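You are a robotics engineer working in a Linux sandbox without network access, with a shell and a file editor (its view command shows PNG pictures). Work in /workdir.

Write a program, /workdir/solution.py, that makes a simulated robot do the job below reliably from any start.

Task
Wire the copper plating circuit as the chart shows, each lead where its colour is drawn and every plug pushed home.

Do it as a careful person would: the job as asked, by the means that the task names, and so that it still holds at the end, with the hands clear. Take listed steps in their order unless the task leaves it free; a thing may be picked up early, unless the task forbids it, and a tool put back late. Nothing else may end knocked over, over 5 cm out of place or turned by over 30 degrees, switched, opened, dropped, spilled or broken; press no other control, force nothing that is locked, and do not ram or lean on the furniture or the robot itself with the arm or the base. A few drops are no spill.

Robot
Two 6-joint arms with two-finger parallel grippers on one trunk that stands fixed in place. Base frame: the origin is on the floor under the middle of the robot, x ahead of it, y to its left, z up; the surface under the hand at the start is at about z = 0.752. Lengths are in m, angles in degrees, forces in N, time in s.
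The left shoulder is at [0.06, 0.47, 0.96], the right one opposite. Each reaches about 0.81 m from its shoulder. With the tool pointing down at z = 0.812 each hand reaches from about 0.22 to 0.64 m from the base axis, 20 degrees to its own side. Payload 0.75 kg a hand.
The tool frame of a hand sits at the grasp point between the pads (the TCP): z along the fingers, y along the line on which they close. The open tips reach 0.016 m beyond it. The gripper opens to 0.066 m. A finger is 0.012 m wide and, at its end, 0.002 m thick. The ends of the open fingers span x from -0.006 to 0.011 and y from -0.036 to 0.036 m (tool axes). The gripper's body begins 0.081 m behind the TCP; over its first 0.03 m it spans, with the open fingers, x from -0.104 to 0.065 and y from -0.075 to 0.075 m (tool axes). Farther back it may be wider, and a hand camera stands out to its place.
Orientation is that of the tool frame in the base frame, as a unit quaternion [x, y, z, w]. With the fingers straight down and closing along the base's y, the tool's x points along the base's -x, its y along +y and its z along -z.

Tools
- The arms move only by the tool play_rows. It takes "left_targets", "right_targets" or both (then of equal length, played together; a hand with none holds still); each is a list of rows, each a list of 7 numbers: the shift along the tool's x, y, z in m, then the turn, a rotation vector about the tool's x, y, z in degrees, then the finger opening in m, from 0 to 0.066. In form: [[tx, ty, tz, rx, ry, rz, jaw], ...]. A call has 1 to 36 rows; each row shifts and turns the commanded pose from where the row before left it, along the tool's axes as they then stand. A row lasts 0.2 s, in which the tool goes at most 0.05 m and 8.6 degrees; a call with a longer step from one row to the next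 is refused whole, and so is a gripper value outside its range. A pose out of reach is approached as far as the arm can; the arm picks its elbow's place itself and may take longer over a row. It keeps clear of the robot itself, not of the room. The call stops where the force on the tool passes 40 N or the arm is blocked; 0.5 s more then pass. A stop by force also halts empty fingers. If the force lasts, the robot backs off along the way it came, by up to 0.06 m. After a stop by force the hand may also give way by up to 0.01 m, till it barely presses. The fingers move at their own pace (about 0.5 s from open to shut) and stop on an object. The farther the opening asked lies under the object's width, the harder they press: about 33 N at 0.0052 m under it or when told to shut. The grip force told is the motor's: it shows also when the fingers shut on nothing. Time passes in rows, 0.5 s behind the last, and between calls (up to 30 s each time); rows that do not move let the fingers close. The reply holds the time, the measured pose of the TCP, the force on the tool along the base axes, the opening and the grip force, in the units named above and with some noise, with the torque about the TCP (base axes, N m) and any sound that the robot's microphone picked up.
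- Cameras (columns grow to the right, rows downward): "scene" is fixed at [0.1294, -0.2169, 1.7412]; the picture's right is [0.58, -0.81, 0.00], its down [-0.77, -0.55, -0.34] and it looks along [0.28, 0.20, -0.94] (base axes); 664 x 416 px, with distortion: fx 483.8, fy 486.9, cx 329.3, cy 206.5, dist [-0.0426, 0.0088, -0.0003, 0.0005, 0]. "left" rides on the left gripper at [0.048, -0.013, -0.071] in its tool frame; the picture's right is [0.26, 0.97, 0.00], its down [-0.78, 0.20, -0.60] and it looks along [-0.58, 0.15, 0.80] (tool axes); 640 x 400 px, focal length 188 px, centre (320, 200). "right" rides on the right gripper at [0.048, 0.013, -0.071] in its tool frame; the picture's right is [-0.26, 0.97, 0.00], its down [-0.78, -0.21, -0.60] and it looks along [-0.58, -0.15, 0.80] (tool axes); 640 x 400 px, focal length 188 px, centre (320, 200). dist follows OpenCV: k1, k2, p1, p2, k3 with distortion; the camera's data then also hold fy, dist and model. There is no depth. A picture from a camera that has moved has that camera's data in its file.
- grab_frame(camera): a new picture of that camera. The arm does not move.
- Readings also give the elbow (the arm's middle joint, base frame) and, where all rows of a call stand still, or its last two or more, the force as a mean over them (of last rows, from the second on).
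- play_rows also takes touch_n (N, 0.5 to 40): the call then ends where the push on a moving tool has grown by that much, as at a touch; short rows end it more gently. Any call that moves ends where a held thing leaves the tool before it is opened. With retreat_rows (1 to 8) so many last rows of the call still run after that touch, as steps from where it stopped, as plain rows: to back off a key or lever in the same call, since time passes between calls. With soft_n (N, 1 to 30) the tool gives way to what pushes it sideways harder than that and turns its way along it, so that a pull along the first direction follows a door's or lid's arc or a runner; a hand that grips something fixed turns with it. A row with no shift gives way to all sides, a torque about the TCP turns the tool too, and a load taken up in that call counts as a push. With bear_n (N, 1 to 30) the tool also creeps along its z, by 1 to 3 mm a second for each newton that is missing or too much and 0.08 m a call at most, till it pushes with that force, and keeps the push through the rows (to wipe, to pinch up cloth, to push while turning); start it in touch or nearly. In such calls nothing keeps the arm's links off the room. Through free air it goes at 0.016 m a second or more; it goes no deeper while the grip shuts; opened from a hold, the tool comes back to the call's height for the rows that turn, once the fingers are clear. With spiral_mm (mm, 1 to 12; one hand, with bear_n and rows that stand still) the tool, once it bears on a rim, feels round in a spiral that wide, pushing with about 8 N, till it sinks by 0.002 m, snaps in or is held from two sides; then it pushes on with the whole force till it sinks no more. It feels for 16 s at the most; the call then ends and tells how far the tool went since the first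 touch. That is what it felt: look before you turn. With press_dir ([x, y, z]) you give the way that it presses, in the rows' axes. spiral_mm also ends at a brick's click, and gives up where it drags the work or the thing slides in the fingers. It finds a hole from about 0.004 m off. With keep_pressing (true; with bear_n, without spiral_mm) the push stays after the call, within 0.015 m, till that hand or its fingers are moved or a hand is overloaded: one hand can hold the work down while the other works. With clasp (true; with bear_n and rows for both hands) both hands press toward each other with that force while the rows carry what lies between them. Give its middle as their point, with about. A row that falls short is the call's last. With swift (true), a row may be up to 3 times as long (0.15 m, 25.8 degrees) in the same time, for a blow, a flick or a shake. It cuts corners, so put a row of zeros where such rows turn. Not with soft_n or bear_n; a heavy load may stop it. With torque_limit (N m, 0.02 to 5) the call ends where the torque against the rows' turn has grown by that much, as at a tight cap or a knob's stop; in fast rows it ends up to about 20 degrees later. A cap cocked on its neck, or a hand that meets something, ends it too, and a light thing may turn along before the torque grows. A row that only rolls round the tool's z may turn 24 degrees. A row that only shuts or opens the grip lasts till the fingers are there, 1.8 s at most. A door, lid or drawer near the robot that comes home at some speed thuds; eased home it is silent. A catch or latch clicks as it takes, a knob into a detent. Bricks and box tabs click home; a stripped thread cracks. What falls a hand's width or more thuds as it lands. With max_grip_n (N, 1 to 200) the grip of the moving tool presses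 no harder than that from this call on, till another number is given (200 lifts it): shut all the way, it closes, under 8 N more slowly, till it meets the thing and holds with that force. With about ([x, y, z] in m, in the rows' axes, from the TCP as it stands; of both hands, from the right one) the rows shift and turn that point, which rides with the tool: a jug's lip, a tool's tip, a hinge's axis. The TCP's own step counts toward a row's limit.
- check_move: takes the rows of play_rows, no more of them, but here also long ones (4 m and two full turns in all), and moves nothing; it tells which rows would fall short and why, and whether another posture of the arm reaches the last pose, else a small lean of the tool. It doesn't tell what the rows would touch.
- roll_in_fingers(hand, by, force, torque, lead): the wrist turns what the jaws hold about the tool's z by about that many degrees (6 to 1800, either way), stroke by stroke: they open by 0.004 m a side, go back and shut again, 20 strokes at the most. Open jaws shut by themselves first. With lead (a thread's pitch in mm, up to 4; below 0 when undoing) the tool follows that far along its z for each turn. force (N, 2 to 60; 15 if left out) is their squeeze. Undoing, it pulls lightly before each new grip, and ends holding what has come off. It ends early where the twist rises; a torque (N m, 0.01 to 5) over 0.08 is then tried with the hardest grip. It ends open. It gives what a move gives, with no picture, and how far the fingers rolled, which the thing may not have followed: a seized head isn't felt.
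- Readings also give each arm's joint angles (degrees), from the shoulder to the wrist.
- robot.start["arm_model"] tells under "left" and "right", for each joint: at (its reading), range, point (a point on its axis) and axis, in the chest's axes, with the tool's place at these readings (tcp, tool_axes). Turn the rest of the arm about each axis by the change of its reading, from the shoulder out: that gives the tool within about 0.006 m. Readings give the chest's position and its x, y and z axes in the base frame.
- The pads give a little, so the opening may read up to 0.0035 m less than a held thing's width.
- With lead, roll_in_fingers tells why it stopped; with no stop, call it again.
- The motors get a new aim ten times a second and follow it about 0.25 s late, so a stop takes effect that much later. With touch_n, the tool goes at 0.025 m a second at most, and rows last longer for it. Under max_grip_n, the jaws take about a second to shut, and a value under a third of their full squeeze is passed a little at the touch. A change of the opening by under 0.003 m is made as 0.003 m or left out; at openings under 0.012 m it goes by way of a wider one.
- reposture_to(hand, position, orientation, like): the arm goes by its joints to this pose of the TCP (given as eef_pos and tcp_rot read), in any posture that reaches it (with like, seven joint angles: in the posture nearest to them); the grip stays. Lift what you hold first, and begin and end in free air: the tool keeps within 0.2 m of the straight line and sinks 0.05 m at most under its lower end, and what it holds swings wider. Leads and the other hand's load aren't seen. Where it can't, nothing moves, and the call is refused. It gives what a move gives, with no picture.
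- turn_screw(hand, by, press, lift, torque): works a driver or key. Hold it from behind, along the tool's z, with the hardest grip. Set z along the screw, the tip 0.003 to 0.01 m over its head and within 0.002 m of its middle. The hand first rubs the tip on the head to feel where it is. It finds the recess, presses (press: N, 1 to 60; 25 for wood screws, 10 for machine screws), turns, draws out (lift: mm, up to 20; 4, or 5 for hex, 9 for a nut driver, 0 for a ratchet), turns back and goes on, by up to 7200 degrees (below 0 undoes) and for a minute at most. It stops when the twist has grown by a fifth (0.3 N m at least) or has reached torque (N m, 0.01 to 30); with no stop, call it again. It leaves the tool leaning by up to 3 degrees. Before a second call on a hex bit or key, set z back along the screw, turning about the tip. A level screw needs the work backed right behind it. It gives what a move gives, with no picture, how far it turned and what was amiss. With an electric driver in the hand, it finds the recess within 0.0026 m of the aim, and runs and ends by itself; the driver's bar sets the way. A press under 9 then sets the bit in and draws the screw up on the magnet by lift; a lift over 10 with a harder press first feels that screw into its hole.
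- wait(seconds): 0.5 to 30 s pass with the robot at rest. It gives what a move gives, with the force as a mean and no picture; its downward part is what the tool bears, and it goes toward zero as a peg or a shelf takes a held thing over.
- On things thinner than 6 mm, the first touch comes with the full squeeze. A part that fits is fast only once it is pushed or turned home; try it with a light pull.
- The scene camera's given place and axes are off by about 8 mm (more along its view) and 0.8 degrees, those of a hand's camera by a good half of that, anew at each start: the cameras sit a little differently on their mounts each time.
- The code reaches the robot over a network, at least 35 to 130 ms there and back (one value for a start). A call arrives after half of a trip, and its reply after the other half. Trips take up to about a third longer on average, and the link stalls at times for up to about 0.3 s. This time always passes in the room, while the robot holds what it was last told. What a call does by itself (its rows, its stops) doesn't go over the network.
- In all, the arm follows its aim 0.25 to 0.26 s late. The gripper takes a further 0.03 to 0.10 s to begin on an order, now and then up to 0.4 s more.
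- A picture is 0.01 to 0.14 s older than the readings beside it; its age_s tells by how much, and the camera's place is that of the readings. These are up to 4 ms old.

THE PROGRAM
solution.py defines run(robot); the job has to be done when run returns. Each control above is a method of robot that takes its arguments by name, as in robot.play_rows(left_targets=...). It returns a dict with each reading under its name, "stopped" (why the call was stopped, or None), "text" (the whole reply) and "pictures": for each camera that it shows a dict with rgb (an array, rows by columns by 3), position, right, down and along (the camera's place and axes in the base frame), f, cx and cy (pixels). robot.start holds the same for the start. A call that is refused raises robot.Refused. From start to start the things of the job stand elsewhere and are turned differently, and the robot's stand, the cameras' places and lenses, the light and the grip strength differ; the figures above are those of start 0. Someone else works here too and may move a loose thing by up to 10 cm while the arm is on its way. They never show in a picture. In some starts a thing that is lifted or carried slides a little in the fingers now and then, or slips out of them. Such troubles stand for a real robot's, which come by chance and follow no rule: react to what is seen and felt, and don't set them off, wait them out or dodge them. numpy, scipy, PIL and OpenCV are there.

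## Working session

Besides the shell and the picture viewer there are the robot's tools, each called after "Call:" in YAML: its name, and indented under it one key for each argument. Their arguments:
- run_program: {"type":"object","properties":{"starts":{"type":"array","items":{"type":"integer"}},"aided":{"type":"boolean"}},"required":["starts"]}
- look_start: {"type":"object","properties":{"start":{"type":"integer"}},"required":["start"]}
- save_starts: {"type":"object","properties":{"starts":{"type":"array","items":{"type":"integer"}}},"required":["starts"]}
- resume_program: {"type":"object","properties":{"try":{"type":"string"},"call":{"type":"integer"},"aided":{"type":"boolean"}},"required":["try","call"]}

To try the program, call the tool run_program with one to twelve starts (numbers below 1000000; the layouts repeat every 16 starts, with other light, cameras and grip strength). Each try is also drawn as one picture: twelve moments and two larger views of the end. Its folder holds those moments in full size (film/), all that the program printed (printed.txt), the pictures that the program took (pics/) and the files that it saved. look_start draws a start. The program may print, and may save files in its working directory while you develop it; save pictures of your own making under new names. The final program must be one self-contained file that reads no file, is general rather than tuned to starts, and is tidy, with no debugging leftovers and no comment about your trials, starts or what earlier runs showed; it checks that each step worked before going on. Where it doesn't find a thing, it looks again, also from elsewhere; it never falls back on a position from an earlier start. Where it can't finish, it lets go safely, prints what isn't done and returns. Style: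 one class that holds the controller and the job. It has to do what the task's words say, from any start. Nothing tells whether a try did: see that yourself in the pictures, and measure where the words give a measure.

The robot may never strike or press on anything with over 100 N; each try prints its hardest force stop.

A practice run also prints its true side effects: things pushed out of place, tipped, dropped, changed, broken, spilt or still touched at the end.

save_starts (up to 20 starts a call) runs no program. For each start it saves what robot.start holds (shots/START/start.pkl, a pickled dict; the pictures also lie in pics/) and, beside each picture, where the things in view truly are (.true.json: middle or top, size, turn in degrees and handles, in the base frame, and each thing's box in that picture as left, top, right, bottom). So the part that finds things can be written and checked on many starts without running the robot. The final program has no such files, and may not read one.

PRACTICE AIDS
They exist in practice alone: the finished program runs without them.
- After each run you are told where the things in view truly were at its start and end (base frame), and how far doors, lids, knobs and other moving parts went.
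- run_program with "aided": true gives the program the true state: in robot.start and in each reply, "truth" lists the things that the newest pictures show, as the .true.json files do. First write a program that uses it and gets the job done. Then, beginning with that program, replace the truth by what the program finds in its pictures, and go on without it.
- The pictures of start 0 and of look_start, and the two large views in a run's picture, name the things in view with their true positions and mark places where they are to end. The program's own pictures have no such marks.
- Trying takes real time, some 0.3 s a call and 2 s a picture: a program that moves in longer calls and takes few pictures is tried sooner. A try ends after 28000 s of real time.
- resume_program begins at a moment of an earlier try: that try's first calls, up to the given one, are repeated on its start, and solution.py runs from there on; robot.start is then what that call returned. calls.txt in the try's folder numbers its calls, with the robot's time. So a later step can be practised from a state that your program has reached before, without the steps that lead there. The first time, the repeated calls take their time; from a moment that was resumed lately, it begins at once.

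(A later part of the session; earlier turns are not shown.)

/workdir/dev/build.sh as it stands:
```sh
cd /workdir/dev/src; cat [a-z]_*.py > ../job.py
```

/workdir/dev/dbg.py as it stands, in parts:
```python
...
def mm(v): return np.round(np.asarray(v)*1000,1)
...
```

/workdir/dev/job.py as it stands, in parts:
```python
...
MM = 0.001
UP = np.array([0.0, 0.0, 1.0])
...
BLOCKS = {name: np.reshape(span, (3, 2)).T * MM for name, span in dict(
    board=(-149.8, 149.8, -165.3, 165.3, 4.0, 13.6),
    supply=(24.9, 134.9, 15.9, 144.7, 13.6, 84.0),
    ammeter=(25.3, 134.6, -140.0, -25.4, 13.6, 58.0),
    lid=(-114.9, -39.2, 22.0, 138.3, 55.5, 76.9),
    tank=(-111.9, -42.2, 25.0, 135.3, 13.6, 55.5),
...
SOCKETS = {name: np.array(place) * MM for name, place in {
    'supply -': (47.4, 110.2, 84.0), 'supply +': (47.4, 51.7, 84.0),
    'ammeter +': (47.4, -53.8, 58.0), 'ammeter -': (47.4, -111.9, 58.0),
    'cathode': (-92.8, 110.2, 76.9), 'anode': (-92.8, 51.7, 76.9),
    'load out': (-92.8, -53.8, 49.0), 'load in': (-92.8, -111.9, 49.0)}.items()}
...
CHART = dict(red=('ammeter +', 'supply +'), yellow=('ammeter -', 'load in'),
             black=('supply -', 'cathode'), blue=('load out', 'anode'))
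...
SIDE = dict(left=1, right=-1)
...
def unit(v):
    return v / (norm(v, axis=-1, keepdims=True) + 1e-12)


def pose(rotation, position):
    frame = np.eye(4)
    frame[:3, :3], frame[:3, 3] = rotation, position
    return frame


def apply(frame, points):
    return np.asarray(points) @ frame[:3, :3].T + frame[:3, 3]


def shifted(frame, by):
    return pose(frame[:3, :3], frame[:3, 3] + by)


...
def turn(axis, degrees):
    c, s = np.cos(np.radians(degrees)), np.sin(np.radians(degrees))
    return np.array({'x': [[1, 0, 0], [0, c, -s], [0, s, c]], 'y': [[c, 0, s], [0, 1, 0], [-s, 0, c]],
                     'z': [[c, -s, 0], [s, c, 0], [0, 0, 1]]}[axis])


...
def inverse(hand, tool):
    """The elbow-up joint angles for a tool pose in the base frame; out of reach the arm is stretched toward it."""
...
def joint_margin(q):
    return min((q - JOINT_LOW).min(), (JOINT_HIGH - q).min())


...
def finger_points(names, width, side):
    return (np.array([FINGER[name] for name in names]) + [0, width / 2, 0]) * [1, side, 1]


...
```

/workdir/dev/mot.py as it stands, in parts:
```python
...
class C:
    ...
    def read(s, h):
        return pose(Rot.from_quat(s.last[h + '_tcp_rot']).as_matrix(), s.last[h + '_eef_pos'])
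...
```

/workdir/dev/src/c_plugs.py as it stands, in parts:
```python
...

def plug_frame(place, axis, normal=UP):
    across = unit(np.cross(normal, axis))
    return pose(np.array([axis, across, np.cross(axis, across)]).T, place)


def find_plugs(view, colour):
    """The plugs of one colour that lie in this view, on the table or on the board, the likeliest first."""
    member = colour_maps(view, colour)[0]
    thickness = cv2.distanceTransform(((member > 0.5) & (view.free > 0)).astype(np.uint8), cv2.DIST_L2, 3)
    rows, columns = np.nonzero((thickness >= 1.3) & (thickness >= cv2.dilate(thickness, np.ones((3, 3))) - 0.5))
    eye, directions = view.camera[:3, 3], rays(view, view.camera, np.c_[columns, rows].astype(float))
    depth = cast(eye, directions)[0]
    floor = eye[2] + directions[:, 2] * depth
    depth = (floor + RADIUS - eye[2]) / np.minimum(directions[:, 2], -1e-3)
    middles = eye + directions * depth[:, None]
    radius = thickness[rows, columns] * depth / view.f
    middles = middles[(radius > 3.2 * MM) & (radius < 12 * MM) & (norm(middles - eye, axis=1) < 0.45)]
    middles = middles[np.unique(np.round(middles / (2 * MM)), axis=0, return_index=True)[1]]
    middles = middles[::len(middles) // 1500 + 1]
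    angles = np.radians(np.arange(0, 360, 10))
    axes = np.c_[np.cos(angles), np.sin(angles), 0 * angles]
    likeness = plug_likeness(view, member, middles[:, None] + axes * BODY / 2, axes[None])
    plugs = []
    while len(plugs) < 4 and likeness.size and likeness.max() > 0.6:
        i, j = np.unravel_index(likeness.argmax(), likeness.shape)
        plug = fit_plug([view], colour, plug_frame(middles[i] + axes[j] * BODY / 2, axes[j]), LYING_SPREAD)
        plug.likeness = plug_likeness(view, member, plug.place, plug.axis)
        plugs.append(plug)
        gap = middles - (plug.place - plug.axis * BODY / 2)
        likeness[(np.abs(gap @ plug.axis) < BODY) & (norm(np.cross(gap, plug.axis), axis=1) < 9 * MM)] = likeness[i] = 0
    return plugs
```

View /workdir/start0/pics/000_scene.png

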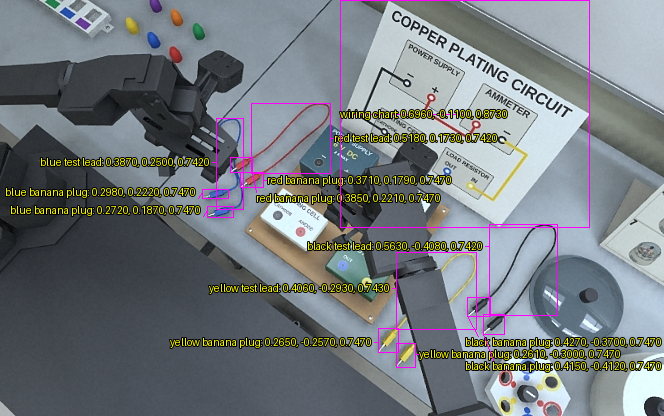

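```bash
cd /workdir; cat runs/008_start5/printed.txt | cut -c1-220 | head -150; ls runs/008_start5 runs/008_start5/film; cat dev/t14.py
```

```text
#1 right 7 t 5.2 at [-100.3 -359.1  282.3] lag [ 0.3  0.8 -0.4  0.5  0.2  0.4] F [3.3, 1.9, 1.7] w 0.066 0.0   
     miss [-0.3  0.9  2.3] [ 0.4 -0.6  0.1] q [ 27. -16. 115.  -4.  78.  27.]
#2 left 9 t 7.7 at [  0.5  50.4 200.6] lag [-0.2 -0.7 -0.5 -0.2  0.6 -0. ] F [0.1, -1.1, 2.8] w 0.066 0.0   
     miss [0.5 0.4 0.6] [-0.1 -0.1  0.4] q [-59.  25.  87.  40.  48. -72.]
#3 look 0 left True q 0.63 n 361 s 0.6 [-2.4 -0.8 -2.5] [ 0.2 -0.5 -0.3]
#4 left 8 t 10.2 at [-51.4 121.1 197.4] lag [-0.2  1.4 -0.1  0.3 -0.3 -0.2] F [4.1, -6.1, -0.5] w 0.066 0.1   
     miss [-1.4  1.1 -2.6] [ 0.3  0.3 -0.2] q [-50.  22.  84.   3.  73. -50.]
#5 look 1 left True q 0.58 n 462 s 0.2 [ 0.3 -0.1  0.5] [0.1 0.  0. ]
#6 left 5 t 12.1 at [-60.8 239.6 169.3] lag [-0.1  0.9 -0.2 -0.2 -0.4 -0.1] F [3.7, -2.6, -1.4] w 0.066 0.1   
     miss [-0.8 -0.4 -0.7] [-0.4  0.3  0.1] q [-31.  21.  94. -12.  84. -28.]
#7 look 2 left True q 0.50 n 286 s 0.3 [ 1.2 -1.2  0.4] [ 0.  -0.1  0.1]
red [-95.4 241.2   6.5] yaw 7.4 pitch -0.0 q 0.76 sh 1.00 like 1.30
red [-88.9 196.9   6.5] yaw 12.5 pitch -0.0 q 0.75 sh 1.00 like 1.30
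#8 left 4 t 13.8 at [-70.7 241.5  74.1] lag [-0.2 -0.8 -0.1 -0.2 -0.1  0.1] F [-1.1, 0.4, 2.0] w 0.0361 0.0   
     miss [ 1.2 -2.7  0.6] [-0.9 -0.4  0. ] q [-28.  34.  95. -20.  79. -26.]
#9 look 3 left True q 0.39 n 90 s 0.6 [ 0.1 -1.4  0.8] [ 0.2 -0.   0.1]
red [-96.3 240.7   6.7] yaw 6.9 pitch -0.0 q 0.77 sh 1.00 like 0.00
#10 left 3 t 15.2 at [-72.5 243.9  38.1] lag [-0.  -0.8  0.2 -0.3  0.3 -0.1] F [-2.3, 2.0, 1.8] w 0.0361 0.0   
     miss [ 0.2  0.3 -0.6] [-0.1 -0.1 -0.3] q [-28.  38.  95. -20.  75. -25.]
#11 look 4 left False None
red [-96.2 241.4   7.2] yaw 6.8 pitch -0.1 q 0.73 sh 1.00 like 0.00
#12 left 3 t 16.5 at [-71.5 242.   23.2] lag [-0.1 -0.9  0.4 -0.3  0.2  0. ] F [-4.4, 2.8, 1.9] w 0.0361 0.2   
     miss [ 1.1 -2.2  1. ] [-0.6 -0.3 -0.1] q [-28.  40.  95. -20.  73. -24.]
#13 left 2 t 17.5 at [-72.4 243.2  22. ] lag [-0.2 -0.8 -0.1 -0.5 -0.2  0.4] F [-1.9, 1.2, 1.4] w 0.0361 0.1   
     miss [ 0.2 -1.  -0.2] [-0.1  0.1  0.1] q [-28.  41.  95. -20.  73. -25.]
#14 left 2 t 18.6 at [-73.  244.9  13.7] lag [-0.2 -0.6 -0.2 -0.4  0.5  0.1] F [-3.1, 1.8, 2.3] w 0.0361 0.0   
     miss [-0.4  0.7 -1. ] [-0.1  0.2 -0.5] q [-28.  42.  95. -20.  73. -24.]
#15 look 5 left False None
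red [-96.1 241.1   7.4] yaw 7.0 pitch -0.0 q 0.71 sh 1.00 like 0.00
#16 left 4 t 20.3 at [-72.1 243.3  13.1] lag [-0.2 -0.5 -0.3 -0.7  0.2  0.5] F [1.1, -0.1, 6.4] w 0.0122 30.9   
#17 left 4 t 21.7 at [-70.9 245.   83. ] lag [ 0.1  1.7  0.2 -0.4 -0.2  0.4] F [0.0, -0.8, -3.3] w 0.0122 30.9   
     miss [ 1.7  0.8 -1.2] [0.2 0.  0. ] q [-28.  33.  95. -19.  81. -27.]
#18 look 6 left True q 0.40 n 115 s 0.1 [ 0.1 -0.2  0.4] [ 0.  -0.1  0. ]
held [17.1  0.2 17.1] [59.9  0.5] 0.70 tip-socket [-158.7  188.7   -6.4] axis [-56.9  -6.2   1.8]
#19 left 25 t 27.7 at [ 41.1  53.2 154. ] lag [-0.1 -0.9 -0.1 -0.4  0.3  0.4] F [-0.2, -0.6, 2.5] w 0.0122 30.8   
     miss [-0.1  1.3 -0.3] [0.1 0.1 0. ] q [ -60.   35.   92.   80.   47. -112.]
#20 look 7 left True q 0.48 n 229 s 0.4 [-1.2 -0.   0.5] [-0.1 -0.1 -0.1]
held [17.   0.3 16.8] [62.   1.3] 0.54 tip-socket [-0.4  0.4 30.5] axis [ -1.9   1.4 -57.2]
#21 left 3 t 29.2 at [ 41.6  52.  136.3] lag [-0.  -0.8 -0.2 -0.2  0.3  0. ] F [-0.3, -0.3, 2.3] w 0.0122 30.8   
     miss [ 0.4  0.1 -0.1] [-0.3 -0.   0.1] q [ -59.   37.   92.   82.   47. -116.]
#22 look 8 left True q 0.46 n 242 s 0.6 [ 0.2 -0.2  0.3] [-0.2 -0.2 -0. ]
held [17.   0.3 16.9] [61.6  0.9] 0.47 tip-socket [ 0.3  0.1 12.3] axis [ -1.3   0.8 -57.3]
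peck 0 5 tip [0.1 7.1 0.9] lag [ 0.2 -0.7 -0.1 -0.6  0.4  0.6] F [-2.7, 4.0, 2.5] T [0.02, 0.05, 0.06] 
     tip [0.7 4.9 1. ] lag [ 0.3 -1.1 -0.2 -0.5  0.4  0.7] F [-0.9, 1.4, 4.1] T [0.09, -0.02, 0.13] 
     tip [1.6 3.2 1.1] lag [ 0.3 -1.5 -0.7  0.2  0.5  0.7] F [0.9, 1.4, 9.0] T [-0.09, -0.05, -0.13] 
#28 look 9 left True q 0.41 n 254 s 0.2 [ 0.2 -0.2  0.3] [-0.1  0.1 -0. ]
held [16.9  0.3 16.9] [61.7  0.8] 0.47 tip-socket [1.4 3.7 1.2] axis [ -0.6   0.7 -57.3]
      truth [([0.468, 0.056, 0.852], 6, 0.823)]
peck 0 0 tip [ 0.1 -1.   2. ] lag [ 0.1 -0.7  0.1 -0.2 -0.   0.2] F [-2.1, 2.7, 1.7] T [-0.04, 0.09, -0.07] 
     tip [ 0.6 -1.5  0.8] lag [ 0.1 -0.9 -0.5  0.1  0.1  0.2] F [1.6, -1.6, 4.7] T [-0.09, 0.07, -0.1] 
     tip [ 0.7 -1.5  0.8] lag [ 0.  -1.4 -0.7  0.5  0.4  0.3] F [-1.3, -0.9, 10.1] T [0.1, 0.02, 0.06] 
#34 look 10 left True q 0.41 n 260 s 0.2 [ 0.1 -0.3  0.5] [-0.1 -0.1  0. ]
held [17.1  0.3 17. ] [60.9  0.9] 0.41 tip-socket [ 0.9 -1.2  0.8] axis [ -0.1   0.5 -57.3]
      truth [([0.468, 0.051, 0.852], 10, 0.823)]
peck -1.5 0 tip [-1.5 -1.4  4.2] lag [ 0.2 -0.9 -0.2  0.   0.1  0. ] F [0.3, -0.7, 2.3] T [0.05, -0.01, 0.13] 
     tip [-1.4 -1.   0.8] lag [ 0.1 -1.1 -0.2  0.3 -0.1 -0.2] F [-0.7, 0.9, 6.5] T [-0.11, 0.08, -0.11] 
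     tip [-1.1 -1.2  0.7] lag [ 0.  -1.7 -0.5  0.8  0.5  0.2] F [-3.2, 4.5, 12.6] T [0.0, 0.02, -0.08] 
#40 look 11 left True q 0.41 n 262 s 0.0 [-0.   0.1 -0. ] [-0.  0.  0.]
held [17.1  0.3 16.9] [60.7  0.8] 0.40 tip-socket [-1.4 -1.   0.9] axis [  0.1   0.5 -57.3]
      truth [([0.465, 0.051, 0.852], 10, 0.823)]
peck -3 0 tip [-2.  -0.6  5.5] lag [ 0.1 -0.8 -0.1 -0.   0.  -0. ] F [-0.5, 0.5, 1.5] T [-0.05, 0.03, -0.02] 
     tip [-2.2 -0.3  0.9] lag [ 0.1 -1.1 -0.5 -0.1  0.5  0.4] F [-0.9, 1.4, 5.7] T [0.05, -0.02, 0.12] 
     tip [-1.4 -0.9  0.8] lag [ 0.2 -1.6 -0.6  0.5  0.6  0.3] F [-2.4, 2.2, 10.1] T [0.12, 0.2, 0.01] 
#46 look 12 left True q 0.41 n 266 s 0.1 [-0.1 -0.2  0.4] [-0. -0. -0.]
held [17.   0.2 17.1] [60.6  0.7] 0.39 tip-socket [-1.1 -1.   0.9] axis [  0.3   0.4 -57.3]
      truth [([0.465, 0.051, 0.852], 10, 0.823)]
peck -4.5 0 tip [-4.3 -1.5  5.2] lag [ 0.2 -0.9 -0.1 -0.2  0.   0.1] F [1.5, 0.2, 1.8] T [-0.04, 0.07, -0.03] 
     tip [-4.1 -1.3  0.8] lag [ 0.1 -1.1 -0.3  0.5  0.  -0.3] F [1.7, -1.2, 5.7] T [-0.06, 0.11, -0.1] 
     tip [-4.  -1.2  0.7] lag [ 0.  -1.7 -0.5  1.   0.5  0.1] F [-1.4, 1.7, 10.7] T [0.01, -0.03, -0.08] 
#52 look 13 left True q 0.42 n 265 s 0.0 [ 0.  -0.   0.1] [-0.  0. -0.]
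held [17.   0.2 17. ] [60.7  0.8] 0.43 tip-socket [-4.1 -1.   0.7] axis [  0.1   0.5 -57.3]
      truth [([0.463, 0.051, 0.852], 10, 0.823)]
peck 1.5 0 tip [ 3.5 -2.   6.1] lag [-0.1 -0.8  0.4  0.   0.2 -0.2] F [-3.1, 2.9, 2.2] T [0.02, -0.03, 0.11] 
     tip [ 2.7 -0.2 -1.4] lag [ 0.1 -0.7 -0.8 -0.5  0.1  0.5] F [2.3, -1.2, 3.1] T [-0.11, 0.03, -0.09] 
     tip [ 2.8 -0.4 -2. ] lag [ 0.3 -1.1 -0.7  0.4  0.1  0. ] F [4.6, -5.3, 4.6] T [-0.11, -0.15, 0.05] 
#58 look 14 left True q 0.41 n 261 s 0.1 [-0.1 -0.2  0.2] [-0.  -0.   0.1]
held [17.   0.2 16.9] [60.7  1. ] 0.42 tip-socket [ 2.7 -0.2 -1.9] axis [ -0.    0.7 -57.3]
      truth [([0.469, 0.052, 0.849], 10, 0.82)]
peck -1.5 1.5 tip [-1.8  2.   3. ] lag [-0.1 -0.8 -0.4 -0.2  0.4  0.5] F [-0.2, 0.5, 1.3] T [0.05, -0.09, 0.09] 
     tip [-1.4  1.8  1.3] lag [-0.  -1.3  0.  -0.1  0.4  0.8] F [-4.2, 6.3, 6.9] T [0.01, 0.13, -0.07] 
     tip [ 0.2 -0.1  0.7] lag [ 0.  -1.6 -0.2  1.   0.7  0. ] F [-3.3, 3.8, 11.6] T [0.07, 0.12, -0.06] 
#64 look 15 left True q 0.41 n 255 s 0.0 [ 0.  -0.   0.2] [ 0. -0.  0.]
held [16.9  0.2 17. ] [60.9  0.7] 0.41 tip-socket [0.1 0.1 0.8] axis [  0.2   0.4 -57.3]
      truth [([0.467, 0.052, 0.852], 8, 0.823)]
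peck -1.5 3 tip [-1.1  3.4  2.7] lag [-0.1 -0.6 -0.5 -0.5  0.5  0.3] F [-1.7, 0.7, 1.1] T [0.05, -0.11, 0.09] 
     tip [-0.2  2.9  0.8] lag [ 0.1 -1.  -0.6 -0.3  0.5  0.6] F [-0.4, 0.7, 5.5] T [0.11, 0.04, 0.1] 
     tip [0.1 2.6 0.8] lag [ 0.2 -1.5 -0.7  0.5  0.7  0.6] F [-0.4, 2.8, 12.7] T [0.07, 0.09, -0.07] 
#70 look 16 left True q 0.41 n 256 s 0.0 [ 0.2  0.1 -0. ] [-0. -0.  0.]
held [16.9  0.1 17.1] [60.8  0.6] 0.43 tip-socket [-0.1  2.8  1.1] axis [  0.2   0.5 -57.3]
      truth [([0.467, 0.055, 0.852], 8, 0.823)]
peck -1.5 -1.5 tip [-1.6 -1.6  3.3] lag [ 0.2 -0.7  0.2 -0.6 -0.2  0.6] F [-2.5, 5.3, 1.2] T [-0.07, 0.14, -0.08] 
     tip [-0.6 -2.6  1. ] lag [ 0.1 -0.9 -0.4  0.   0.1 -0.1] F [-0.5, 1.5, 4.6] T [0.02, 0.08, -0.03] 
     tip [-0.5 -2.6  1. ] lag [ 0.1 -1.4 -0.7  0.6  0.6 -0. ] F [-0.1, 2.0, 10.0] T [-0.04, 0.07, -0.07] 
#76 look 17 left True q 0.40 n 263 s 0.0 [ 0.1 -0.   0. ] [-0.  0. -0.]
held [16.9  0.2 17. ] [61.   0.7] 0.38 tip-socket [-0.8 -2.4  1.1] axis [ -0.2   0.4 -57.3]
      truth [([0.466, 0.05, 0.852], 9, 0.823)]
peck -1.5 -3 tip [-1.1 -4.5  3.5] lag [-0.  -0.8 -0.3 -0.   0.  -0.1] F [0.6, -1.1, 2.0] T [0.02, -0.04, 0.13] 
     tip [-1.4 -2.8  1.1] lag [ 0.  -1.1 -0.4 -0.3 -0.1  0.5] F [-0.2, 0.9, 4.7] T [-0.12, 0.1, -0.06] 
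     tip [-0.3 -3.4  0.9] lag [ 0.  -1.6 -0.6  0.3  0.7  0.6] F [-4.6, 3.6, 11.6] T [0.13, 0.15, 0.01] 
#82 look 18 left True q 0.41 n 268 s 0.1 [-0.2 -0.1 -0.1] [-0. -0.  0.]
held [16.9  0.2 17. ] [60.8  0.6] 0.41 tip-socket [-0.6 -3.7  1.1] axis [  0.1   0.6 -57.3]
      truth [([0.466, 0.048, 0.852], 9, 0.823)]
peck 0 0 tip [0.7 0.6 3.2] lag [ 0.1 -0.7 -0.2 -0.3  0.2  0.2] F [-1.0, 0.7, 1.2] T [-0.07, 0.1, -0.01] 
     tip [ 1.1 -0.4  0.4] lag [ 0.2 -0.9 -0.5 -0.   0.4  0.4] F [0.2, 0.0, 3.9] T [0.06, -0.03, -0.01] 
     tip [ 1.5 -0.7 -0.1] lag [ 0.3 -1.4 -0.5  0.7  0.4 -0.2] F [2.4, 0.7, 7.6] T [-0.04, -0.04, -0.11] 
#88 look 19 left True q 0.41 n 257 s 0.1 [ 0.  -0.2  0.2] [-0. -0.  0.]
held [16.9  0.2 17. ] [60.9  0.8] 0.43 tip-socket [ 1.4 -0.6 -0.1] axis [ -0.1   0.3 -57.3]
      truth [([0.468, 0.052, 0.851], 9, 0.822)]
peck -1 0 tip [ 0.2 -1.3  4.7] lag [-0.2 -0.5  0.1  0.   0.6 -0. ] F [-3.3, 3.8, 2.5] T [0.02, -0.01, 0.12] 
     tip [ 0.1 -1.6  0.6] lag [-0.2 -0.9 -0.4  0.7  0.6 -0.2] F [-2.0, -0.6, 7.1] T [0.09, 0.02, 0.14] 
     tip [ 0.3 -1.5  0.6] lag [-0.  -1.3 -0.6  1.2  0.5  0. ] F [2.0, -1.6, 11.6] T [-0.02, 0.01, -0.08] 
#94 look 20 left True q 0.41 n 261 s 0.0 [-0.   0.1 -0. ] [ 0. -0.  0.]
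held [16.9  0.2 17. ] [60.9  0.7] 0.43 tip-socket [-0.  -1.5  0.9] axis [ -0.1   0.4 -57.3]
      truth [([0.467, 0.051, 0.852], 9, 0.823)]
peck -2 0 tip [-1.2  0.3  3.3] lag [ 0.1 -0.7 -0.4 -0.2  0.5 -0.1] F [0.1, -0.6, 2.3] T [0.01, -0.05, 0.16] 
     tip [-1.4 -0.5  0.8] lag [ 0.1 -0.9 -0.5 -0.   0.7  0.1] F [0.0, 0.8, 4.7] T [0.03, -0.05, 0.13] 
     tip [-1.2 -0.7  0.8] lag [ 0.1 -1.6 -0.5  0.4  0.9  0.3] F [-1.4, 2.3, 9.2] T [0.15, 0.0, 0.14] 
#100 look 21 left True q 0.41 n 266 s 0.0 [-0.  -0.1  0.2] [-0. -0. -0.]
held [16.9  0.2 17. ] [60.9  0.7] 0.38 tip-socket [-1.3 -0.7  1. ] axis [ -0.1   0.5 -57.3]
      truth [([0.466, 0.051, 0.852], 9, 0.823)]
peck -1 1 tip [ 0.6 -0.4  6.3] lag [ 0.  -0.9  0.7  0.2 -0.1 -0.2] F [-1.9, 5.0, 2.3] T [-0.06, 0.1, -0.02] 
     tip [1.1 0.3 0.3] lag [ 0.2 -0.9 -0.4  0.4  0.  -0.3] F [2.1, -0.9, 3.9] T [-0.19, -0.05, -0.11] 
     tip [1.1 0.3 0.3] lag [ 0.4 -1.4 -0.7  0.7  0.4 -0. ] F [4.7, -0.1, 8.5] T [-0.18, -0.21, -0.08] 
#106 look 22 left True q 0.42 n 254 s 0.0 [-0.2 -0.1  0.1] [-0. -0. -0.]
held [16.9  0.2 17. ] [60.9  0.7] 0.43 tip-socket [1.  0.2 0.5] axis [ -0.2   0.2 -57.3]
      truth [([0.468, 0.052, 0.852], 9, 0.823)]
push tip [1.1 0.3 0.3] lag [ 0.4 -1.8 -0.7  0.3  0.5  0.5] F [2.3, -0.9, 9.2] T [-0.12, -0.13, -0.06] 
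push tip [ 1.2 -0.1 -3. ] lag [ 0.3 -1.8 -0.7  0.5  0.6  0.4] F [3.0, -0.1, 8.9] T [-0.12, -0.21, 0.04] 
#109 look 23 left True q 0.41 n 266 s 0.1 [ 0.  -0.4  0. ] [-0.  0. -0.]
held [16.8  0.2 16.9] [61.   0.5] 0.45 tip-socket [ 1.  -0.1 -3.1] axis [ -0.3  -0.  -57.3]
      truth [([0.468, 0.052, 0.848], 7, 0.819)]
push tip [ 1.3  0.  -4.8] lag [ 0.3 -2.  -0.8  0.3  0.6  0.7] F [1.2, 2.1, 12.4] T [-0.04, -0.08, -0.06] 
push tip [ 1.4 -0.5 -5.4] lag [ 0.2 -2.2 -0.9  0.1  0.9  1.1] F [-3.1, 5.6, 15.4] T [0.01, 0.05, -0.08] 
#112 look 24 left True q 0.39 n 261 s 0.0 [ 0.   0.  -0.1] [-0.  0. -0.]
held [16.9  0.1 17. ] [61.2  0.6] 0.48 tip-socket [ 1.  -0.5 -5.2] axis [ -0.2   0.2 -57.3]
      truth [([0.468, 0.052, 0.846], 7, 0.817)]
push tip [ 1.9 -1.1 -5.7] lag [ 0.2 -2.5 -1.   0.2  1.   1.1] F [-4.6, 6.6, 17.1] T [0.12, 0.15, -0.03] 
push tip [ 2.1 -1.1 -5.7] lag [ 0.2 -2.8 -1.   0.5  1.   0.9] F [-3.8, 4.7, 18.4] T [0.11, 0.12, -0.06] 
#115 look 25 left True q 0.39 n 262 s 0.1 [-0.  -0.2 -0. ] [-0.1  0.  -0. ]
held [16.7  0.3 16.9] [60.8  1.1] 0.38 tip-socket [ 1.9 -0.7 -5.4] axis [  0.9   0.1 -57.3]
      truth [([0.468, 0.052, 0.846], 8, 0.817)]
push tip [ 2.4 -1.1 -5.9] lag [ 0.2 -3.1 -1.1  0.3  1.1  1.3] F [-4.2, 5.5, 19.5] T [0.12, 0.09, -0.05] 
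push tip [ 2.6 -1.2 -6.1] lag [ 0.3 -3.3 -1.   1.   1.1  0.8] F [-2.5, 4.3, 21.9] T [0.12, 0.05, -0.08] 
#118 look 26 left True q 0.40 n 258 s 0.1 [ 0.  -0.2 -0.2] [-0.  0. -0.]
held [16.7  0.3 16.8] [61.   1.5] 0.43 tip-socket [ 2.1 -0.7 -5.9] axis [  1.3   0.1 -57.3]
      truth [([0.468, 0.052, 0.846], 8, 0.817)]
push tip [ 2.6 -1.1 -6.3] lag [ 0.3 -3.6 -1.3  0.7  1.3  1.1] F [-3.4, 5.4, 22.2] T [0.1, 0.05, -0.08] 
push tip [ 2.7 -1.2 -6.6] lag [ 0.3 -3.9 -1.3  0.8  1.2  1.2] F [-2.7, 4.5, 24.6] T [0.1, -0.05, -0.06] 
#121 look 27 left True q 0.40 n 260 s 0.1 [ 0.  -0.2 -0.1] [-0.1  0.  -0. ]
held [16.7  0.3 16.8] [60.9  1.4] 0.45 tip-socket [ 2.3 -0.8 -6.3] axis [  1.8  -0.5 -57.3]
runs/008_start5:
calls.txt
film
film.png
hist.pkl
pics
printed.txt
solution.py
views.pkl

runs/008_start5/film:
00_0s.png
01_10s.png
02_28s.png
03_39s.png
04_49s.png
05_60s.png
06_76s.png
07_87s.png
08_97s.png
09_109s.png
10_132s.png
11_132s.png
import sys,pickle,time,json,glob; sys.path.insert(0,'dev')
from dbg import *
out={}
for s in range(16):
    d=pickle.load(open(f'shots/{s}/start.pkl','rb'))
    things={}
    for f in glob.glob(f'shots/{s}/pics/*.true.json'):
        for t in json.load(open(f))['things']: things[(t['name'],tuple(t['centre']))]=t
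    things=list(things.values())
    class R: start=d;Refused=Exception
    c=Wiring(R());offs=[]
    for a in c.arms.values():
        v=c.find_board(a,make_view(d['pictures'][a.hand]))
        for col in ('red','blue','yellow'):
            for p in find_plugs(v,col):
                if p.likeness>.8:
                    m=p.place-.0115*p.axis;B=c.calibration(a,np.zeros(6),a.errors)[0][:3,3]
                    t=min((t for t in things if t['name']==col+' banana plug'),key=lambda t:norm(np.array(t['centre'])[:2]-m[:2]-B[:2]))
                    offs.append(np.array(t['centre'])-m)
    B=np.median(offs,0);B[2]=.74
    print(s,mm(B[:2]),' '.join('%s(%d,%d,%d)'%(t['name'][:3],*mm(t['centre']-B)[:2],t['yaw']+90) for t in sorted(things,key=lambda t:t['name']) if 'plug' in t['name']))
    print('      ',' '.join('%s(%d,%d)'%(t['name'],*mm(t['centre']-B)[:2]) for t in things if 'plug' not in t['name'] and 'lead' not in t['name'] and abs(t['centre'][1]-B[1])<.56))
    out[s]=dict(B=B,things=things)
print({t['name']:t.get('size') for o in out.values() for t in o['things']})
pickle.dump(out,open('dev/layouts.pkl','wb'))
```

```bash
cd /workdir; python3 dev/t14.py 2>&1 | cut -c1-330; python3 - <<'E'
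import pickle
L=pickle.load(open('dev/layouts.pkl','rb'))
for s in (0,1,9,12):
    for t in L[s]['things']:
        if t['name'] in('wiring chart','centrifuge rotor','centrifuge lid') : print(s,L[s]['B'],t)
print([t for t in L[0]['things'] if 'plug' in t['name']][0])
E
```

```text
0 [418.7 -50.2] bla(8,-319,-16) bla(-3,-361,-16) blu(-120,272,-36) blu(-146,237,-36) red(-33,271,-18) red(-47,229,-18) yel(-153,-206,-6) yel(-157,-249,-6)
       wiring chart(277,-59)
1 [ 468.4 -100.7] bla(-152,-291,-9) bla(-159,-335,-9) blu(-53,341,-12) blu(-93,293,-13) red(-80,247,7) red(-62,206,10) yel(-108,-199,-21) yel(-123,-240,-21)
       centrifuge rotor(-83,-474)
2 [468.4  -0.5] bla(-71,-273,3) bla(-69,-317,3) blu(-103,330,-25) blu(-122,290,-25) red(-16,263,26) red(2,223,25) yel(-2,-210,22) yel(13,-251,22)
       centrifuge rotor(-83,-474)
3 [418.7 -49.6] bla(14,-285,10) bla(22,-328,10) blu(-82,322,-11) blu(-85,277,-5) red(-83,239,4) red(-78,195,5) yel(-145,-195,10) yel(-137,-238,10)
       
4 [418.2 -50.4] bla(-28,-324,-20) bla(-43,-366,-20) blu(-84,329,12) blu(-76,286,12) red(-157,237,-2) red(-158,193,-2) yel(-46,-222,14) yel(-35,-265,14)
       wiring chart(348,-37) centrifuge rotor(-83,-474)
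5 [418.5  -0. ] bla(-59,-302,-28) bla(-80,-341,-28) blu(-108,347,-7) blu(-92,300,10) red(-83,242,7) red(-77,200,12) yel(-126,-195,-13) yel(-136,-237,-13)
       centrifuge rotor(-83,-475)
6 [ 468.6 -100.5] bla(22,-279,-20) bla(7,-320,-20) blu(-124,322,-24) blu(-141,281,-24) red(-69,250,-5) red(-73,207,-5) yel(-125,-208,2) yel(-123,-251,2)
       
7 [419.1 -99.1] bla(-62,-323,28) bla(-42,-362,28) blu(-131,244,-30) blu(-152,206,-30) red(-33,254,-7) red(-38,210,-7) yel(-94,-209,2) yel(-102,-254,4)
       
8 [468.1   0.2] bla(-23,-329,-6) bla(-28,-373,-6) blu(-21,330,-12) blu(-30,287,-12) red(-127,242,-20) red(-142,201,-20) yel(-142,-195,-18) yel(-156,-237,-18)
       centrifuge rotor(-83,-475)
9 [468.2  53.2] bla(-105,-274,24) bla(-87,-314,24) blu(-46,348,-10) blu(-54,305,-10) red(-76,240,-1) red(-76,196,-1) yel(-41,-209,15) yel(-30,-252,15)
       centrifuge rotor(-83,-478)
10 [ 417.4 -100.2] bla(-141,-283,17) bla(-128,-325,17) blu(-107,311,10) blu(-99,268,10) red(-5,255,10) red(2,211,10) yel(10,-220,-31) yel(-11,-258,-31)
       
11 [418.8 -50. ] bla(-149,-222,-1) bla(-149,-266,-1) blu(-38,345,0) blu(12,300,-18) red(-117,245,12) red(-109,202,15) yel(-2,-209,7) yel(4,-253,6)
       centrifuge rotor(-83,-475)
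12 [ 418.5 -151.6] bla(-37,-323,-28) bla(-57,-362,-28) blu(-143,321,5) blu(-136,277,6) red(-38,253,21) red(-24,211,22) yel(-79,-210,11) yel(-71,-253,11)
       
13 [ 418.1 -150.5] bla(-107,-224,-5) bla(-111,-268,-5) blu(-119,349,1) blu(-118,305,1) red(-31,259,-21) red(-47,218,-21) yel(1,-219,-12) yel(-7,-262,-12)
       wiring chart(299,-95) centrifuge lid(136,-474) centrifuge rotor(-83,-474)
14 [ 418.8 -149.6] bla(-117,-218,4) bla(-108,-262,3) blu(-47,322,1) blu(-47,284,2) red(-134,238,18) red(-120,196,18) yel(-37,-198,5) yel(-34,-242,8)
       
15 [418.7 -49.6] bla(-122,-229,-26) bla(-143,-267,-26) blu(-145,245,1) blu(-145,201,1) red(-61,252,3) red(-59,208,3) yel(-5,-223,-31) yel(-27,-263,-32)
       
{'red test lead': None, 'red banana plug': [0.013, 0.013, 0.057], 'yellow test lead': None, 'yellow banana plug': [0.013, 0.013, 0.057], 'blue test lead': None, 'blue banana plug': [0.013, 0.013, 0.057], 'black test lead': None, 'black banana plug': [0.013, 0.013, 0.057], 'wiring chart': [0.42, 0.193, 0.265], 'centrifuge rotor':
0 [ 0.41868773 -0.05024444  0.74      ] {'name': 'wiring chart', 'centre': [0.696, -0.11, 0.873], 'size': [0.42, 0.193, 0.265], 'yaw': -90.0, 'tilt': 0, 'foot_top_z': [0.74, 1.005], 'box': [52, 213, 277, 341]}
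1 [ 0.46844846 -0.10074076  0.74      ] {'name': 'centrifuge rotor', 'centre': [0.385, -0.575, 0.761], 'size': [0.142, 0.164, 0.042], 'yaw': -90.0, 'tilt': 0, 'foot_top_z': [0.74, 0.782]}
9 [0.46823575 0.05323036 0.74      ] {'name': 'centrifuge rotor', 'centre': [0.385, -0.425, 0.761], 'size': [0.142, 0.164, 0.042], 'yaw': -90.0, 'tilt': 0, 'foot_top_z': [0.74, 0.782]}
{'name': 'red banana plug', 'centre': [0.385, 0.221, 0.747], 'size': [0.013, 0.013, 0.057], 'yaw': -108.0, 'tilt': 90, 'foot_top_z': [0.74, 0.753], 'box': [335, 152, 352, 171]}
```

```bash
cd /workdir/dev/src; git init -q /workdir/dev 2>/dev/null; git mv d_job.py e_job.py 2>/dev/null || mv d_job.py e_job.py
python3 - <<'E'
import re
s=open('c_plugs.py').read()
old=s[s.index("def plug_frame"):s.index("def find_plugs")]
new='''def plug_frame(place, axis, side=None):
    """A plug's frame: x along the pin, y toward `side`, or level if that is left out."""
    side = np.cross(axis, UP) if side is None else side
    across = unit(side - axis * (axis @ side))
    return pose(np.array([axis, across, np.cross(axis, across)]).T, place)


'''
s=s.replace(old,new)
open('c_plugs.py','w').write(s)
E
cat > d_plan.py <<'E'

# ---------------------------------------------------------------- room for the hand

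GRIP_POINT, GRIP_BACK = np.array([2.0, 0.0, 11.5]) * MM, 17 * MM
SIDEWAYS = np.array([0.0, 1.0, 0.0])
BEST_ANGLE, PICK_JAW, RELEASE_JAW = 53, 0.034, 0.028
# The hand keeps out of the chart behind the board and of the equipment to the right of the leads.
KEEP_OUT = np.array([[(0.19, -0.33, 0), (1, 0.33, 0.06)], [(0.22, -0.33, 0), (1, 0.33, 0.3)],
                     [(-0.17, -1, 0), (0.25, -0.405, 0.045)], [(-0.17, -1, 0), (0.25, -0.44, 0.08)]])


def box_points(low, high):
    """Points on the faces of a box that is given in millimetres."""
    lines = [np.linspace(a, b, int((b - a) / 13) + 2) for a, b in zip(low, high)]
    points = np.stack(np.meshgrid(*lines), -1).reshape(-1, 3)
    return points[((points == low) | (points == high)).any(1)] * MM


HAND_POINTS = np.concatenate([box_points((-19, -75, -101), (19, 75, -71)), box_points((-104, -22, -135), (-30, 22, -96)),
                              box_points((-30, -30, -230), (30, 30, -101))])
CAMERA_POINTS = box_points((30, -24, -92), (65, 0, -66))


def hand_points(hand, width):
    edges = [finger_points(edge, width, side) for side in (-1, 1) for edge in ('AM', 'BC', 'AF', 'CI', 'MN', 'NK', 'CP')]
    fingers = [a + (b - a) * share for a, b in edges for share in (0.25, 0.5, 0.75, 1)]
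    return np.concatenate([HAND_POINTS, CAMERA_POINTS * [1, SIDE[hand], 1], fingers])


def clearance(points, standing):
    """The least distance from the points to the board, the plugs that stand in the given sockets and the table."""
    plugs = [SOCKETS[name] + np.array([(-7, -7, 0), (7, 7, 48)]) * MM for name in standing]
    boxes = np.array([*BLOCKS.values(), *KEEP_OUT, *plugs])
    gaps = np.maximum(boxes[:, 0] - points[:, None], points[:, None] - boxes[:, 1])
    return min((norm(np.maximum(gaps, 0), axis=2) + np.minimum(gaps.max(2), 0)).min(), points[:, 2].min())


def grip_frame(angle):
    """A plug's frame in the tool frame, when its pin stands at this angle to the fingers."""
    axis = turn('y', angle) @ UP
    return plug_frame(GRIP_POINT + axis * GRIP_BACK, axis, SIDEWAYS)


def upright_frame(place, yaw):
    return plug_frame(place, -UP, turn('z', yaw) @ SIDEWAYS)
E
cat > /workdir/dev/t15.py <<'E'
import sys,pickle; sys.path.insert(0,'/workdir/dev')
from dbg import *
L=pickle.load(open('/workdir/dev/layouts.pkl','rb'))
def rate(hand,B,tool,w,standing):
    q=inverse(hand,shifted(tool,B));q2=inverse(hand,shifted(tool,B+[0,0,.06]))
    return clearance(apply(tool,hand_points(hand,w)),standing),min(joint_margin(q),joint_margin(q2)),q
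if __name__=='__main__':
  for s,l in L.items():
    B=l['B'];out=[]
    for t in sorted(l['things'],key=lambda t:t['name']):
        if 'plug' not in t['name']: continue
        a=turn('z',t['yaw']+90)@[-1,0,0.];p=np.array(t['centre'])-B+a*.0115;p[2]=.0065
        hand='left' if p[1]>0 else 'right'
        for ang in range(53,91,4):
            c,m,q=rate(hand,B,plug_frame(p,a)@inv(grip_frame(ang)),PICK_JAW,[])
            if c>.004 and m>5: break
        out.append('%s %d c%.0f m%.0f'%(t['name'][:3],ang,c*1e3,m))
    print(s,mm(B[:2]),' | '.join(out))
  seen=set()
  for s,l in L.items():
    B=np.round(l['B']/.01)*.01;B[1]=round(B[1]/.05)*.05
    if tuple(B) in seen: continue
    seen.add(tuple(B));print(s,B*1000)
    standing=[]
    for col in('black','red','blue','yellow'):
      for name in CHART[col]:
        row=[]
        for hand in SIDE:
            ok=[]
            for yaw in range(-90,91,5):
                c,m,q=rate(hand,B,upright_frame(SOCKETS[name],yaw)@inv(grip_frame(55)),RELEASE_JAW,standing)
                if c>.004 and m>5: ok.append((min(c*1e3,15)+min(m,20),yaw,c,m,q))
            if ok: b=max(ok,key=lambda o:o[0]);row.append('%s yaw %3d (%d..%d) c%.0f m%.0f %s'%(hand,b[1],ok[0][1],ok[-1][1],b[2]*1e3,b[3],np.round(b[4]).astype(int)))
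            else: row.append(hand+' -')
        print('   %-10s %-75s %s'%(name,*row));standing.append(name)
E
cd /workdir; sh dev/build.sh; python3 dev/t15.py
```

```text
0 [418.7 -50.2] bla 53 c10 m15 | bla 85 c5 m30 | blu 53 c10 m18 | blu 77 c9 m32 | red 53 c10 m8 | red 53 c7 m6 | yel 53 c9 m28 | yel 53 c10 m30
1 [ 468.4 -100.7] bla 53 c10 m28 | bla 53 c10 m29 | blu 53 c10 m6 | blu 53 c10 m7 | red 57 c11 m8 | red 65 c10 m6 | yel 53 c10 m22 | yel 53 c10 m25
2 [468.4  -0.5] bla 53 c10 m13 | bla 53 c10 m15 | blu 53 c10 m19 | blu 53 c10 m19 | red 53 c10 m9 | red 61 c12 m8 | yel 69 c9 m6 | yel 69 c14 m7
3 [418.7 -49.6] bla 57 c7 m13 | bla 61 c9 m16 | blu 53 c10 m20 | blu 53 c10 m18 | red 53 c10 m16 | red 53 c7 m12 | yel 57 c7 m27 | yel 53 c10 m26
4 [418.2 -50.4] bla 57 c6 m23 | bla 85 c5 m25 | blu 53 c10 m23 | blu 53 c10 m20 | red 53 c10 m23 | red 81 c9 m32 | yel 53 c10 m15 | yel 53 c10 m16
5 [418.5  -0. ] bla 53 c6 m24 | bla 69 c7 m36 | blu 53 c10 m26 | blu 53 c10 m25 | red 53 c10 m20 | red 57 c7 m20 | yel 53 c8 m23 | yel 53 c10 m27
6 [ 468.6 -100.5] bla 61 c12 m10 | bla 53 c7 m7 | blu 53 c10 m14 | blu 53 c10 m11 | red 61 c12 m6 | red 73 c4 m10 | yel 53 c9 m22 | yel 53 c10 m23
7 [419.1 -99.1] bla 53 c10 m24 | bla 53 c10 m23 | blu 61 c7 m17 | blu 77 c9 m24 | red 57 c11 m5 | red 65 c6 m6 | yel 53 c10 m24 | yel 53 c10 m26
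8 [468.1   0.2] bla 53 c10 m9 | bla 89 c-3 m29 | blu 53 c10 m7 | blu 53 c10 m5 | red 53 c6 m16 | red 77 c5 m29 | yel 53 c9 m21 | yel 53 c10 m24
9 [468.2  53.2] bla 53 c10 m11 | bla 53 c10 m12 | blu 53 c10 m14 | blu 53 c10 m14 | red 53 c10 m15 | red 53 c5 m12 | yel 69 c14 m7 | yel 65 c13 m7
10 [ 417.4 -100.2] bla 53 c10 m31 | bla 53 c10 m31 | blu 53 c10 m22 | blu 53 c10 m18 | red 57 c11 m5 | red 89 c3 m17 | yel 53 c10 m16 | yel 53 c10 m20
11 [418.8 -50. ] bla 53 c10 m28 | bla 53 c10 m30 | blu 53 c10 m17 | blu 57 c11 m6 | red 53 c10 m22 | red 53 c4 m18 | yel 57 c5 m11 | yel 53 c7 m10
12 [ 418.5 -151.6] bla 65 c12 m30 | bla 85 c5 m24 | blu 53 c10 m21 | blu 53 c10 m17 | red 53 c10 m6 | red 69 c7 m7 | yel 53 c10 m24 | yel 53 c10 m24
13 [ 418.1 -150.5] bla 53 c10 m28 | bla 53 c10 m29 | blu 53 c10 m20 | blu 53 c10 m16 | red 69 c14 m6 | red 77 c6 m8 | yel 53 c10 m15 | yel 53 c10 m17
14 [ 418.8 -149.6] bla 53 c9 m28 | bla 53 c10 m28 | blu 53 c10 m9 | blu 57 c11 m8 | red 53 c10 m16 | red 81 c6 m20 | yel 57 c5 m21 | yel 53 c10 m19
15 [418.7 -49.6] bla 53 c10 m29 | bla 53 c10 m32 | blu 53 c10 m23 | blu 81 c6 m33 | red 53 c10 m14 | red 61 c8 m15 | yel 53 c10 m17 | yel 53 c10 m21
0 [420. -50. 740.]
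   supply -   left yaw -90 (-90..35) c13 m25 [-30  40  89 -75  47 113]                    right yaw  25 (5..90) c13 m16 [ 61  49  72 -71  31  91]
   cathode    left yaw -90 (-90..50) c13 m26 [ -42   27  119 -101   38  137]              right yaw  15 (-10..90) c13 m20 [ 78  45  81 -71  50 110]
   ammeter +  left yaw -25 (-70..-25) c13 m5 [-63  60  55  63  35 -83]                    right yaw -15 (-25..90) c13 m21 [ 59  44  87 -70  57 120]
   supply +   left yaw -15 (-90..15) c13 m22 [ -60   43   84   78   36 -106]              right yaw  10 (-15..80) c13 m20 [ 62  45  79 -73  42 104]
   load out   left yaw -30 (-45..-10) c13 m16 [ -76   49   79   80   37 -108]             right yaw -25 (-55..90) c13 m23 [ 76  42  94 -58  72 134]
   anode      left yaw -20 (-90..30) c13 m31 [ -75   34  102   85   43 -124]              right yaw  -5 (-30..80) c13 m20 [ 79  45  81 -63  66 118]
   ammeter -  left -                                                                      right yaw -20 (-35..90) c13 m26 [ 56  39  97 -73  56 127]
   load in    left yaw -90 (-90..-35) c11 m11 [-60  54  67 -75  25  92]                   right yaw -20 (-85..90) c13 m26 [ 74  33 113 -66  63 142]
1 [ 470. -100.  740.]
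   supply -   left yaw -75 (-90..10) c13 m19 [-36  46  77 -75  33  98]                    right yaw  20 (-5..90) c13 m17 [ 55  47  74 -74  29  93]
   cathode    left yaw -90 (-90..30) c13 m25 [-42  35 101 -90  37 122]                    right yaw   5 (-20..90) c13 m22 [ 72  43  84 -71  53 114]
   ammeter +  left -                                                                      right yaw -20 (-25..90) c13 m21 [ 52  44  87 -71  55 119]
   supply +   left yaw -25 (-85..-10) c13 m13 [-56  52  65  66  27 -82]                   right yaw   5 (-20..80) c13 m21 [ 55  44  81 -75  40 104]
   load out   left yaw -40 (-45..-35) c8 m8 [-70  57  62  69  26 -85]                     right yaw -25 (-55..90) c13 m27 [ 67  38 103 -65  65 136]
   anode      left yaw -20 (-90..10) c13 m22 [ -71   43   85   78   41 -109]              right yaw -15 (-35..80) c13 m21 [ 72  44  83 -62  68 120]
   ammeter -  left -                                                                      right yaw -20 (-35..90) c13 m27 [ 47  38 100 -79  50 126]
   load in    left -                                                                      right yaw -20 (-90..90) c13 m24 [ 64  31 120 -76  57 144]
2 [470.   0. 740.]
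   supply -   left yaw -90 (-90..40) c13 m21 [-23  44  82 -69  54 111]                    right yaw  60 (40..60) c13 m6 [ 49  59  50  29  18 -34]
   cathode    left yaw -90 (-90..65) c13 m33 [-31  28 116 -90  45 134]                    right yaw  35 (10..90) c13 m17 [ 70  48  75 -76  29  96]
   ammeter +  left yaw -25 (-70..-15) c13 m10 [-56  55  63  69  27 -85]                   right yaw  10 (-20..90) c13 m20 [ 53  45  85 -85  34 112]
   supply +   left yaw -10 (-90..20) c13 m23 [ -53   42   85   80   35 -106]              right yaw  70 (10..80) c13 m13 [ 42  52  66  65  25 -80]
   load out   left yaw -25 (-40..5) c13 m19 [ -70   46   86   86   36 -115]               right yaw -10 (-40..90) c13 m21 [ 71  44  89 -68  61 125]
   anode      left yaw -20 (-90..40) c13 m25 [ -66   30  110   97   37 -130]              right yaw  20 (-10..80) c13 m21 [ 71  44  83 -77  41 108]
   ammeter -  left -                                                                      right yaw  -5 (-35..90) c13 m22 [ 52  43  89 -79  45 117]
   load in    left yaw -90 (-90..-15) c11 m13 [-52  52  73 -78  31 100]                   right yaw -20 (-35..90) c13 m24 [ 69  41  96 -65  65 131]
5 [420.   0. 740.]
   supply -   left yaw -90 (-90..50) c13 m28 [-25  37  96 -76  50 119]                    right yaw  35 (25..85) c13 m11 [ 61  54  60 -59  25  72]
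   cathode    left yaw -90 (-90..70) c13 m26 [-35  23 126 -99  43 142]                    right yaw  35 (10..90) c13 m20 [ 75  45  80 -79  33 103]
   ammeter +  left yaw -25 (-70..-5) c13 m14 [-61  51  74  78  29 -99]                    right yaw   0 (-25..90) c13 m21 [ 60  44  87 -77  47 116]
   supply +   left yaw -15 (-90..30) c13 m21 [ -57   36   96   89   33 -116]              right yaw  25 (0..80) c13 m18 [ 61  47  74 -74  30  94]
   load out   left yaw -25 (-45..5) c13 m21 [ -76   44   90   85   40 -119]               right yaw -15 (-45..90) c13 m21 [ 77  44  89 -62  68 128]
   anode      left yaw -20 (-90..50) c13 m29 [ -73   28  115   94   41 -133]              right yaw  15 (-10..80) c13 m22 [ 78  43  84 -72  50 112]
   ammeter -  left yaw -30 (-35..-30) c8 m6 [-62  59  56  62  30 -79]                     right yaw -15 (-35..90) c13 m22 [ 59  43  89 -71  56 121]
   load in    left yaw -25 (-90..-15) c13 m13 [ -78   52   72   73   43 -105]             right yaw -20 (-35..90) c13 m26 [ 76  39 101 -62  67 136]
7 [ 420. -100.  740.]
   supply -   left yaw -90 (-90..15) c13 m21 [-35  44  80 -73  44 106]                    right yaw  15 (-10..90) c13 m21 [ 61  44  80 -76  37 103]
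   cathode    left yaw -90 (-90..30) c13 m22 [ -47   31  110 -100   34  131]              right yaw   0 (-25..90) c13 m21 [ 79  44  83 -66  62 117]
   ammeter +  left -                                                                      right yaw -20 (-25..90) c13 m25 [ 57  40  95 -72  57 126]
   supply +   left yaw -25 (-90..0) c13 m18 [-60  47  75  75  30 -95]                     right yaw  -5 (-30..80) c13 m21 [ 61  44  81 -69  53 111]
   load out   left yaw -30 (-50..-30) c13 m7 [-77  58  60  68  41 -93]                    right yaw -25 (-55..90) c13 m28 [ 74  36 107 -61  67 140]
   anode      left yaw -20 (-90..10) c13 m24 [ -77   41   89   77   45 -114]              right yaw -20 (-35..80) c13 m21 [ 77  44  83 -57  75 125]
   ammeter -  left -                                                                      right yaw -20 (-35..90) c13 m31 [ 52  34 108 -79  52 133]
   load in    left -                                                                      right yaw -20 (-90..90) c13 m20 [ 71  29 124 -71  60 148]
9 [470.  50. 740.]
   supply -   left yaw -90 (-90..50) c13 m24 [-17  41  87 -69  57 116]                    right -
   cathode    left yaw -90 (-90..80) c13 m30 [-24  25 121 -87  49 138]                    right yaw  45 (30..90) c13 m10 [ 69  54  62 -61  22  74]
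   ammeter +  left yaw -20 (-70..0) c13 m16 [ -54   49   76   81   28 -101]               right yaw  20 (-5..90) c13 m15 [ 54  48  78 -83  27 103]
   supply +   left yaw  -5 (-90..35) c13 m24 [ -51   38   94   85   36 -114]              right yaw  40 (35..70) c13 m7 [ 55  58  53 -39  19  46]
   load out   left yaw -25 (-70..20) c13 m22 [ -68   39  100   98   34 -127]              right yaw   5 (-20..90) c13 m20 [ 72  45  88 -75  51 120]
   anode      left yaw -20 (-90..60) c13 m22 [ -63   25  121  108   36 -140]              right yaw  30 (10..80) c13 m17 [ 71  48  75 -74  34  98]
   ammeter -  left yaw -25 (-30..-20) c13 m8 [-57  57  60  66  28 -83]                    right yaw  10 (-20..90) c13 m21 [ 53  44  87 -87  34 114]
   load in    left yaw -25 (-90..0) c13 m18 [ -71   47   84   84   36 -112]               right yaw -10 (-35..90) c13 m22 [ 71  43  91 -68  61 126]
12 [ 420. -150.  740.]
   supply -   left yaw -80 (-90..0) c13 m19 [-42  46  77 -75  31  97]                     right yaw   0 (-25..90) c13 m22 [ 61  43  83 -72  49 110]
   cathode    left yaw -30 (-90..15) c13 m23 [ -74   37   98   90   35 -119]              right yaw -15 (-45..90) c13 m22 [ 78  43  85 -60  71 124]
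   ammeter +  left -                                                                      right yaw -20 (-25..90) c13 m30 [ 53  35 106 -78  53 132]
   supply +   left yaw -25 (-90..-20) c13 m9 [-63  56  58  61  35 -81]                    right yaw -20 (-35..80) c13 m21 [ 60  44  81 -64  64 116]
   load out   left -                                                                      right yaw -25 (-55..90) c13 m22 [ 72  31 119 -66  63 146]
   anode      left yaw -25 (-90..-5) c13 m18 [ -77   47   77   73   43 -104]              right yaw -20 (-35..80) c13 m28 [ 76  37  97 -60  70 131]
   ammeter -  left -                                                                      right yaw -20 (-90..90) c13 m29 [ 47  30 117 -87  49 139]
   load in    left -                                                                      right yaw -25 (-90..90) c13 m15 [ 68  26 131 -72  59 153]
```

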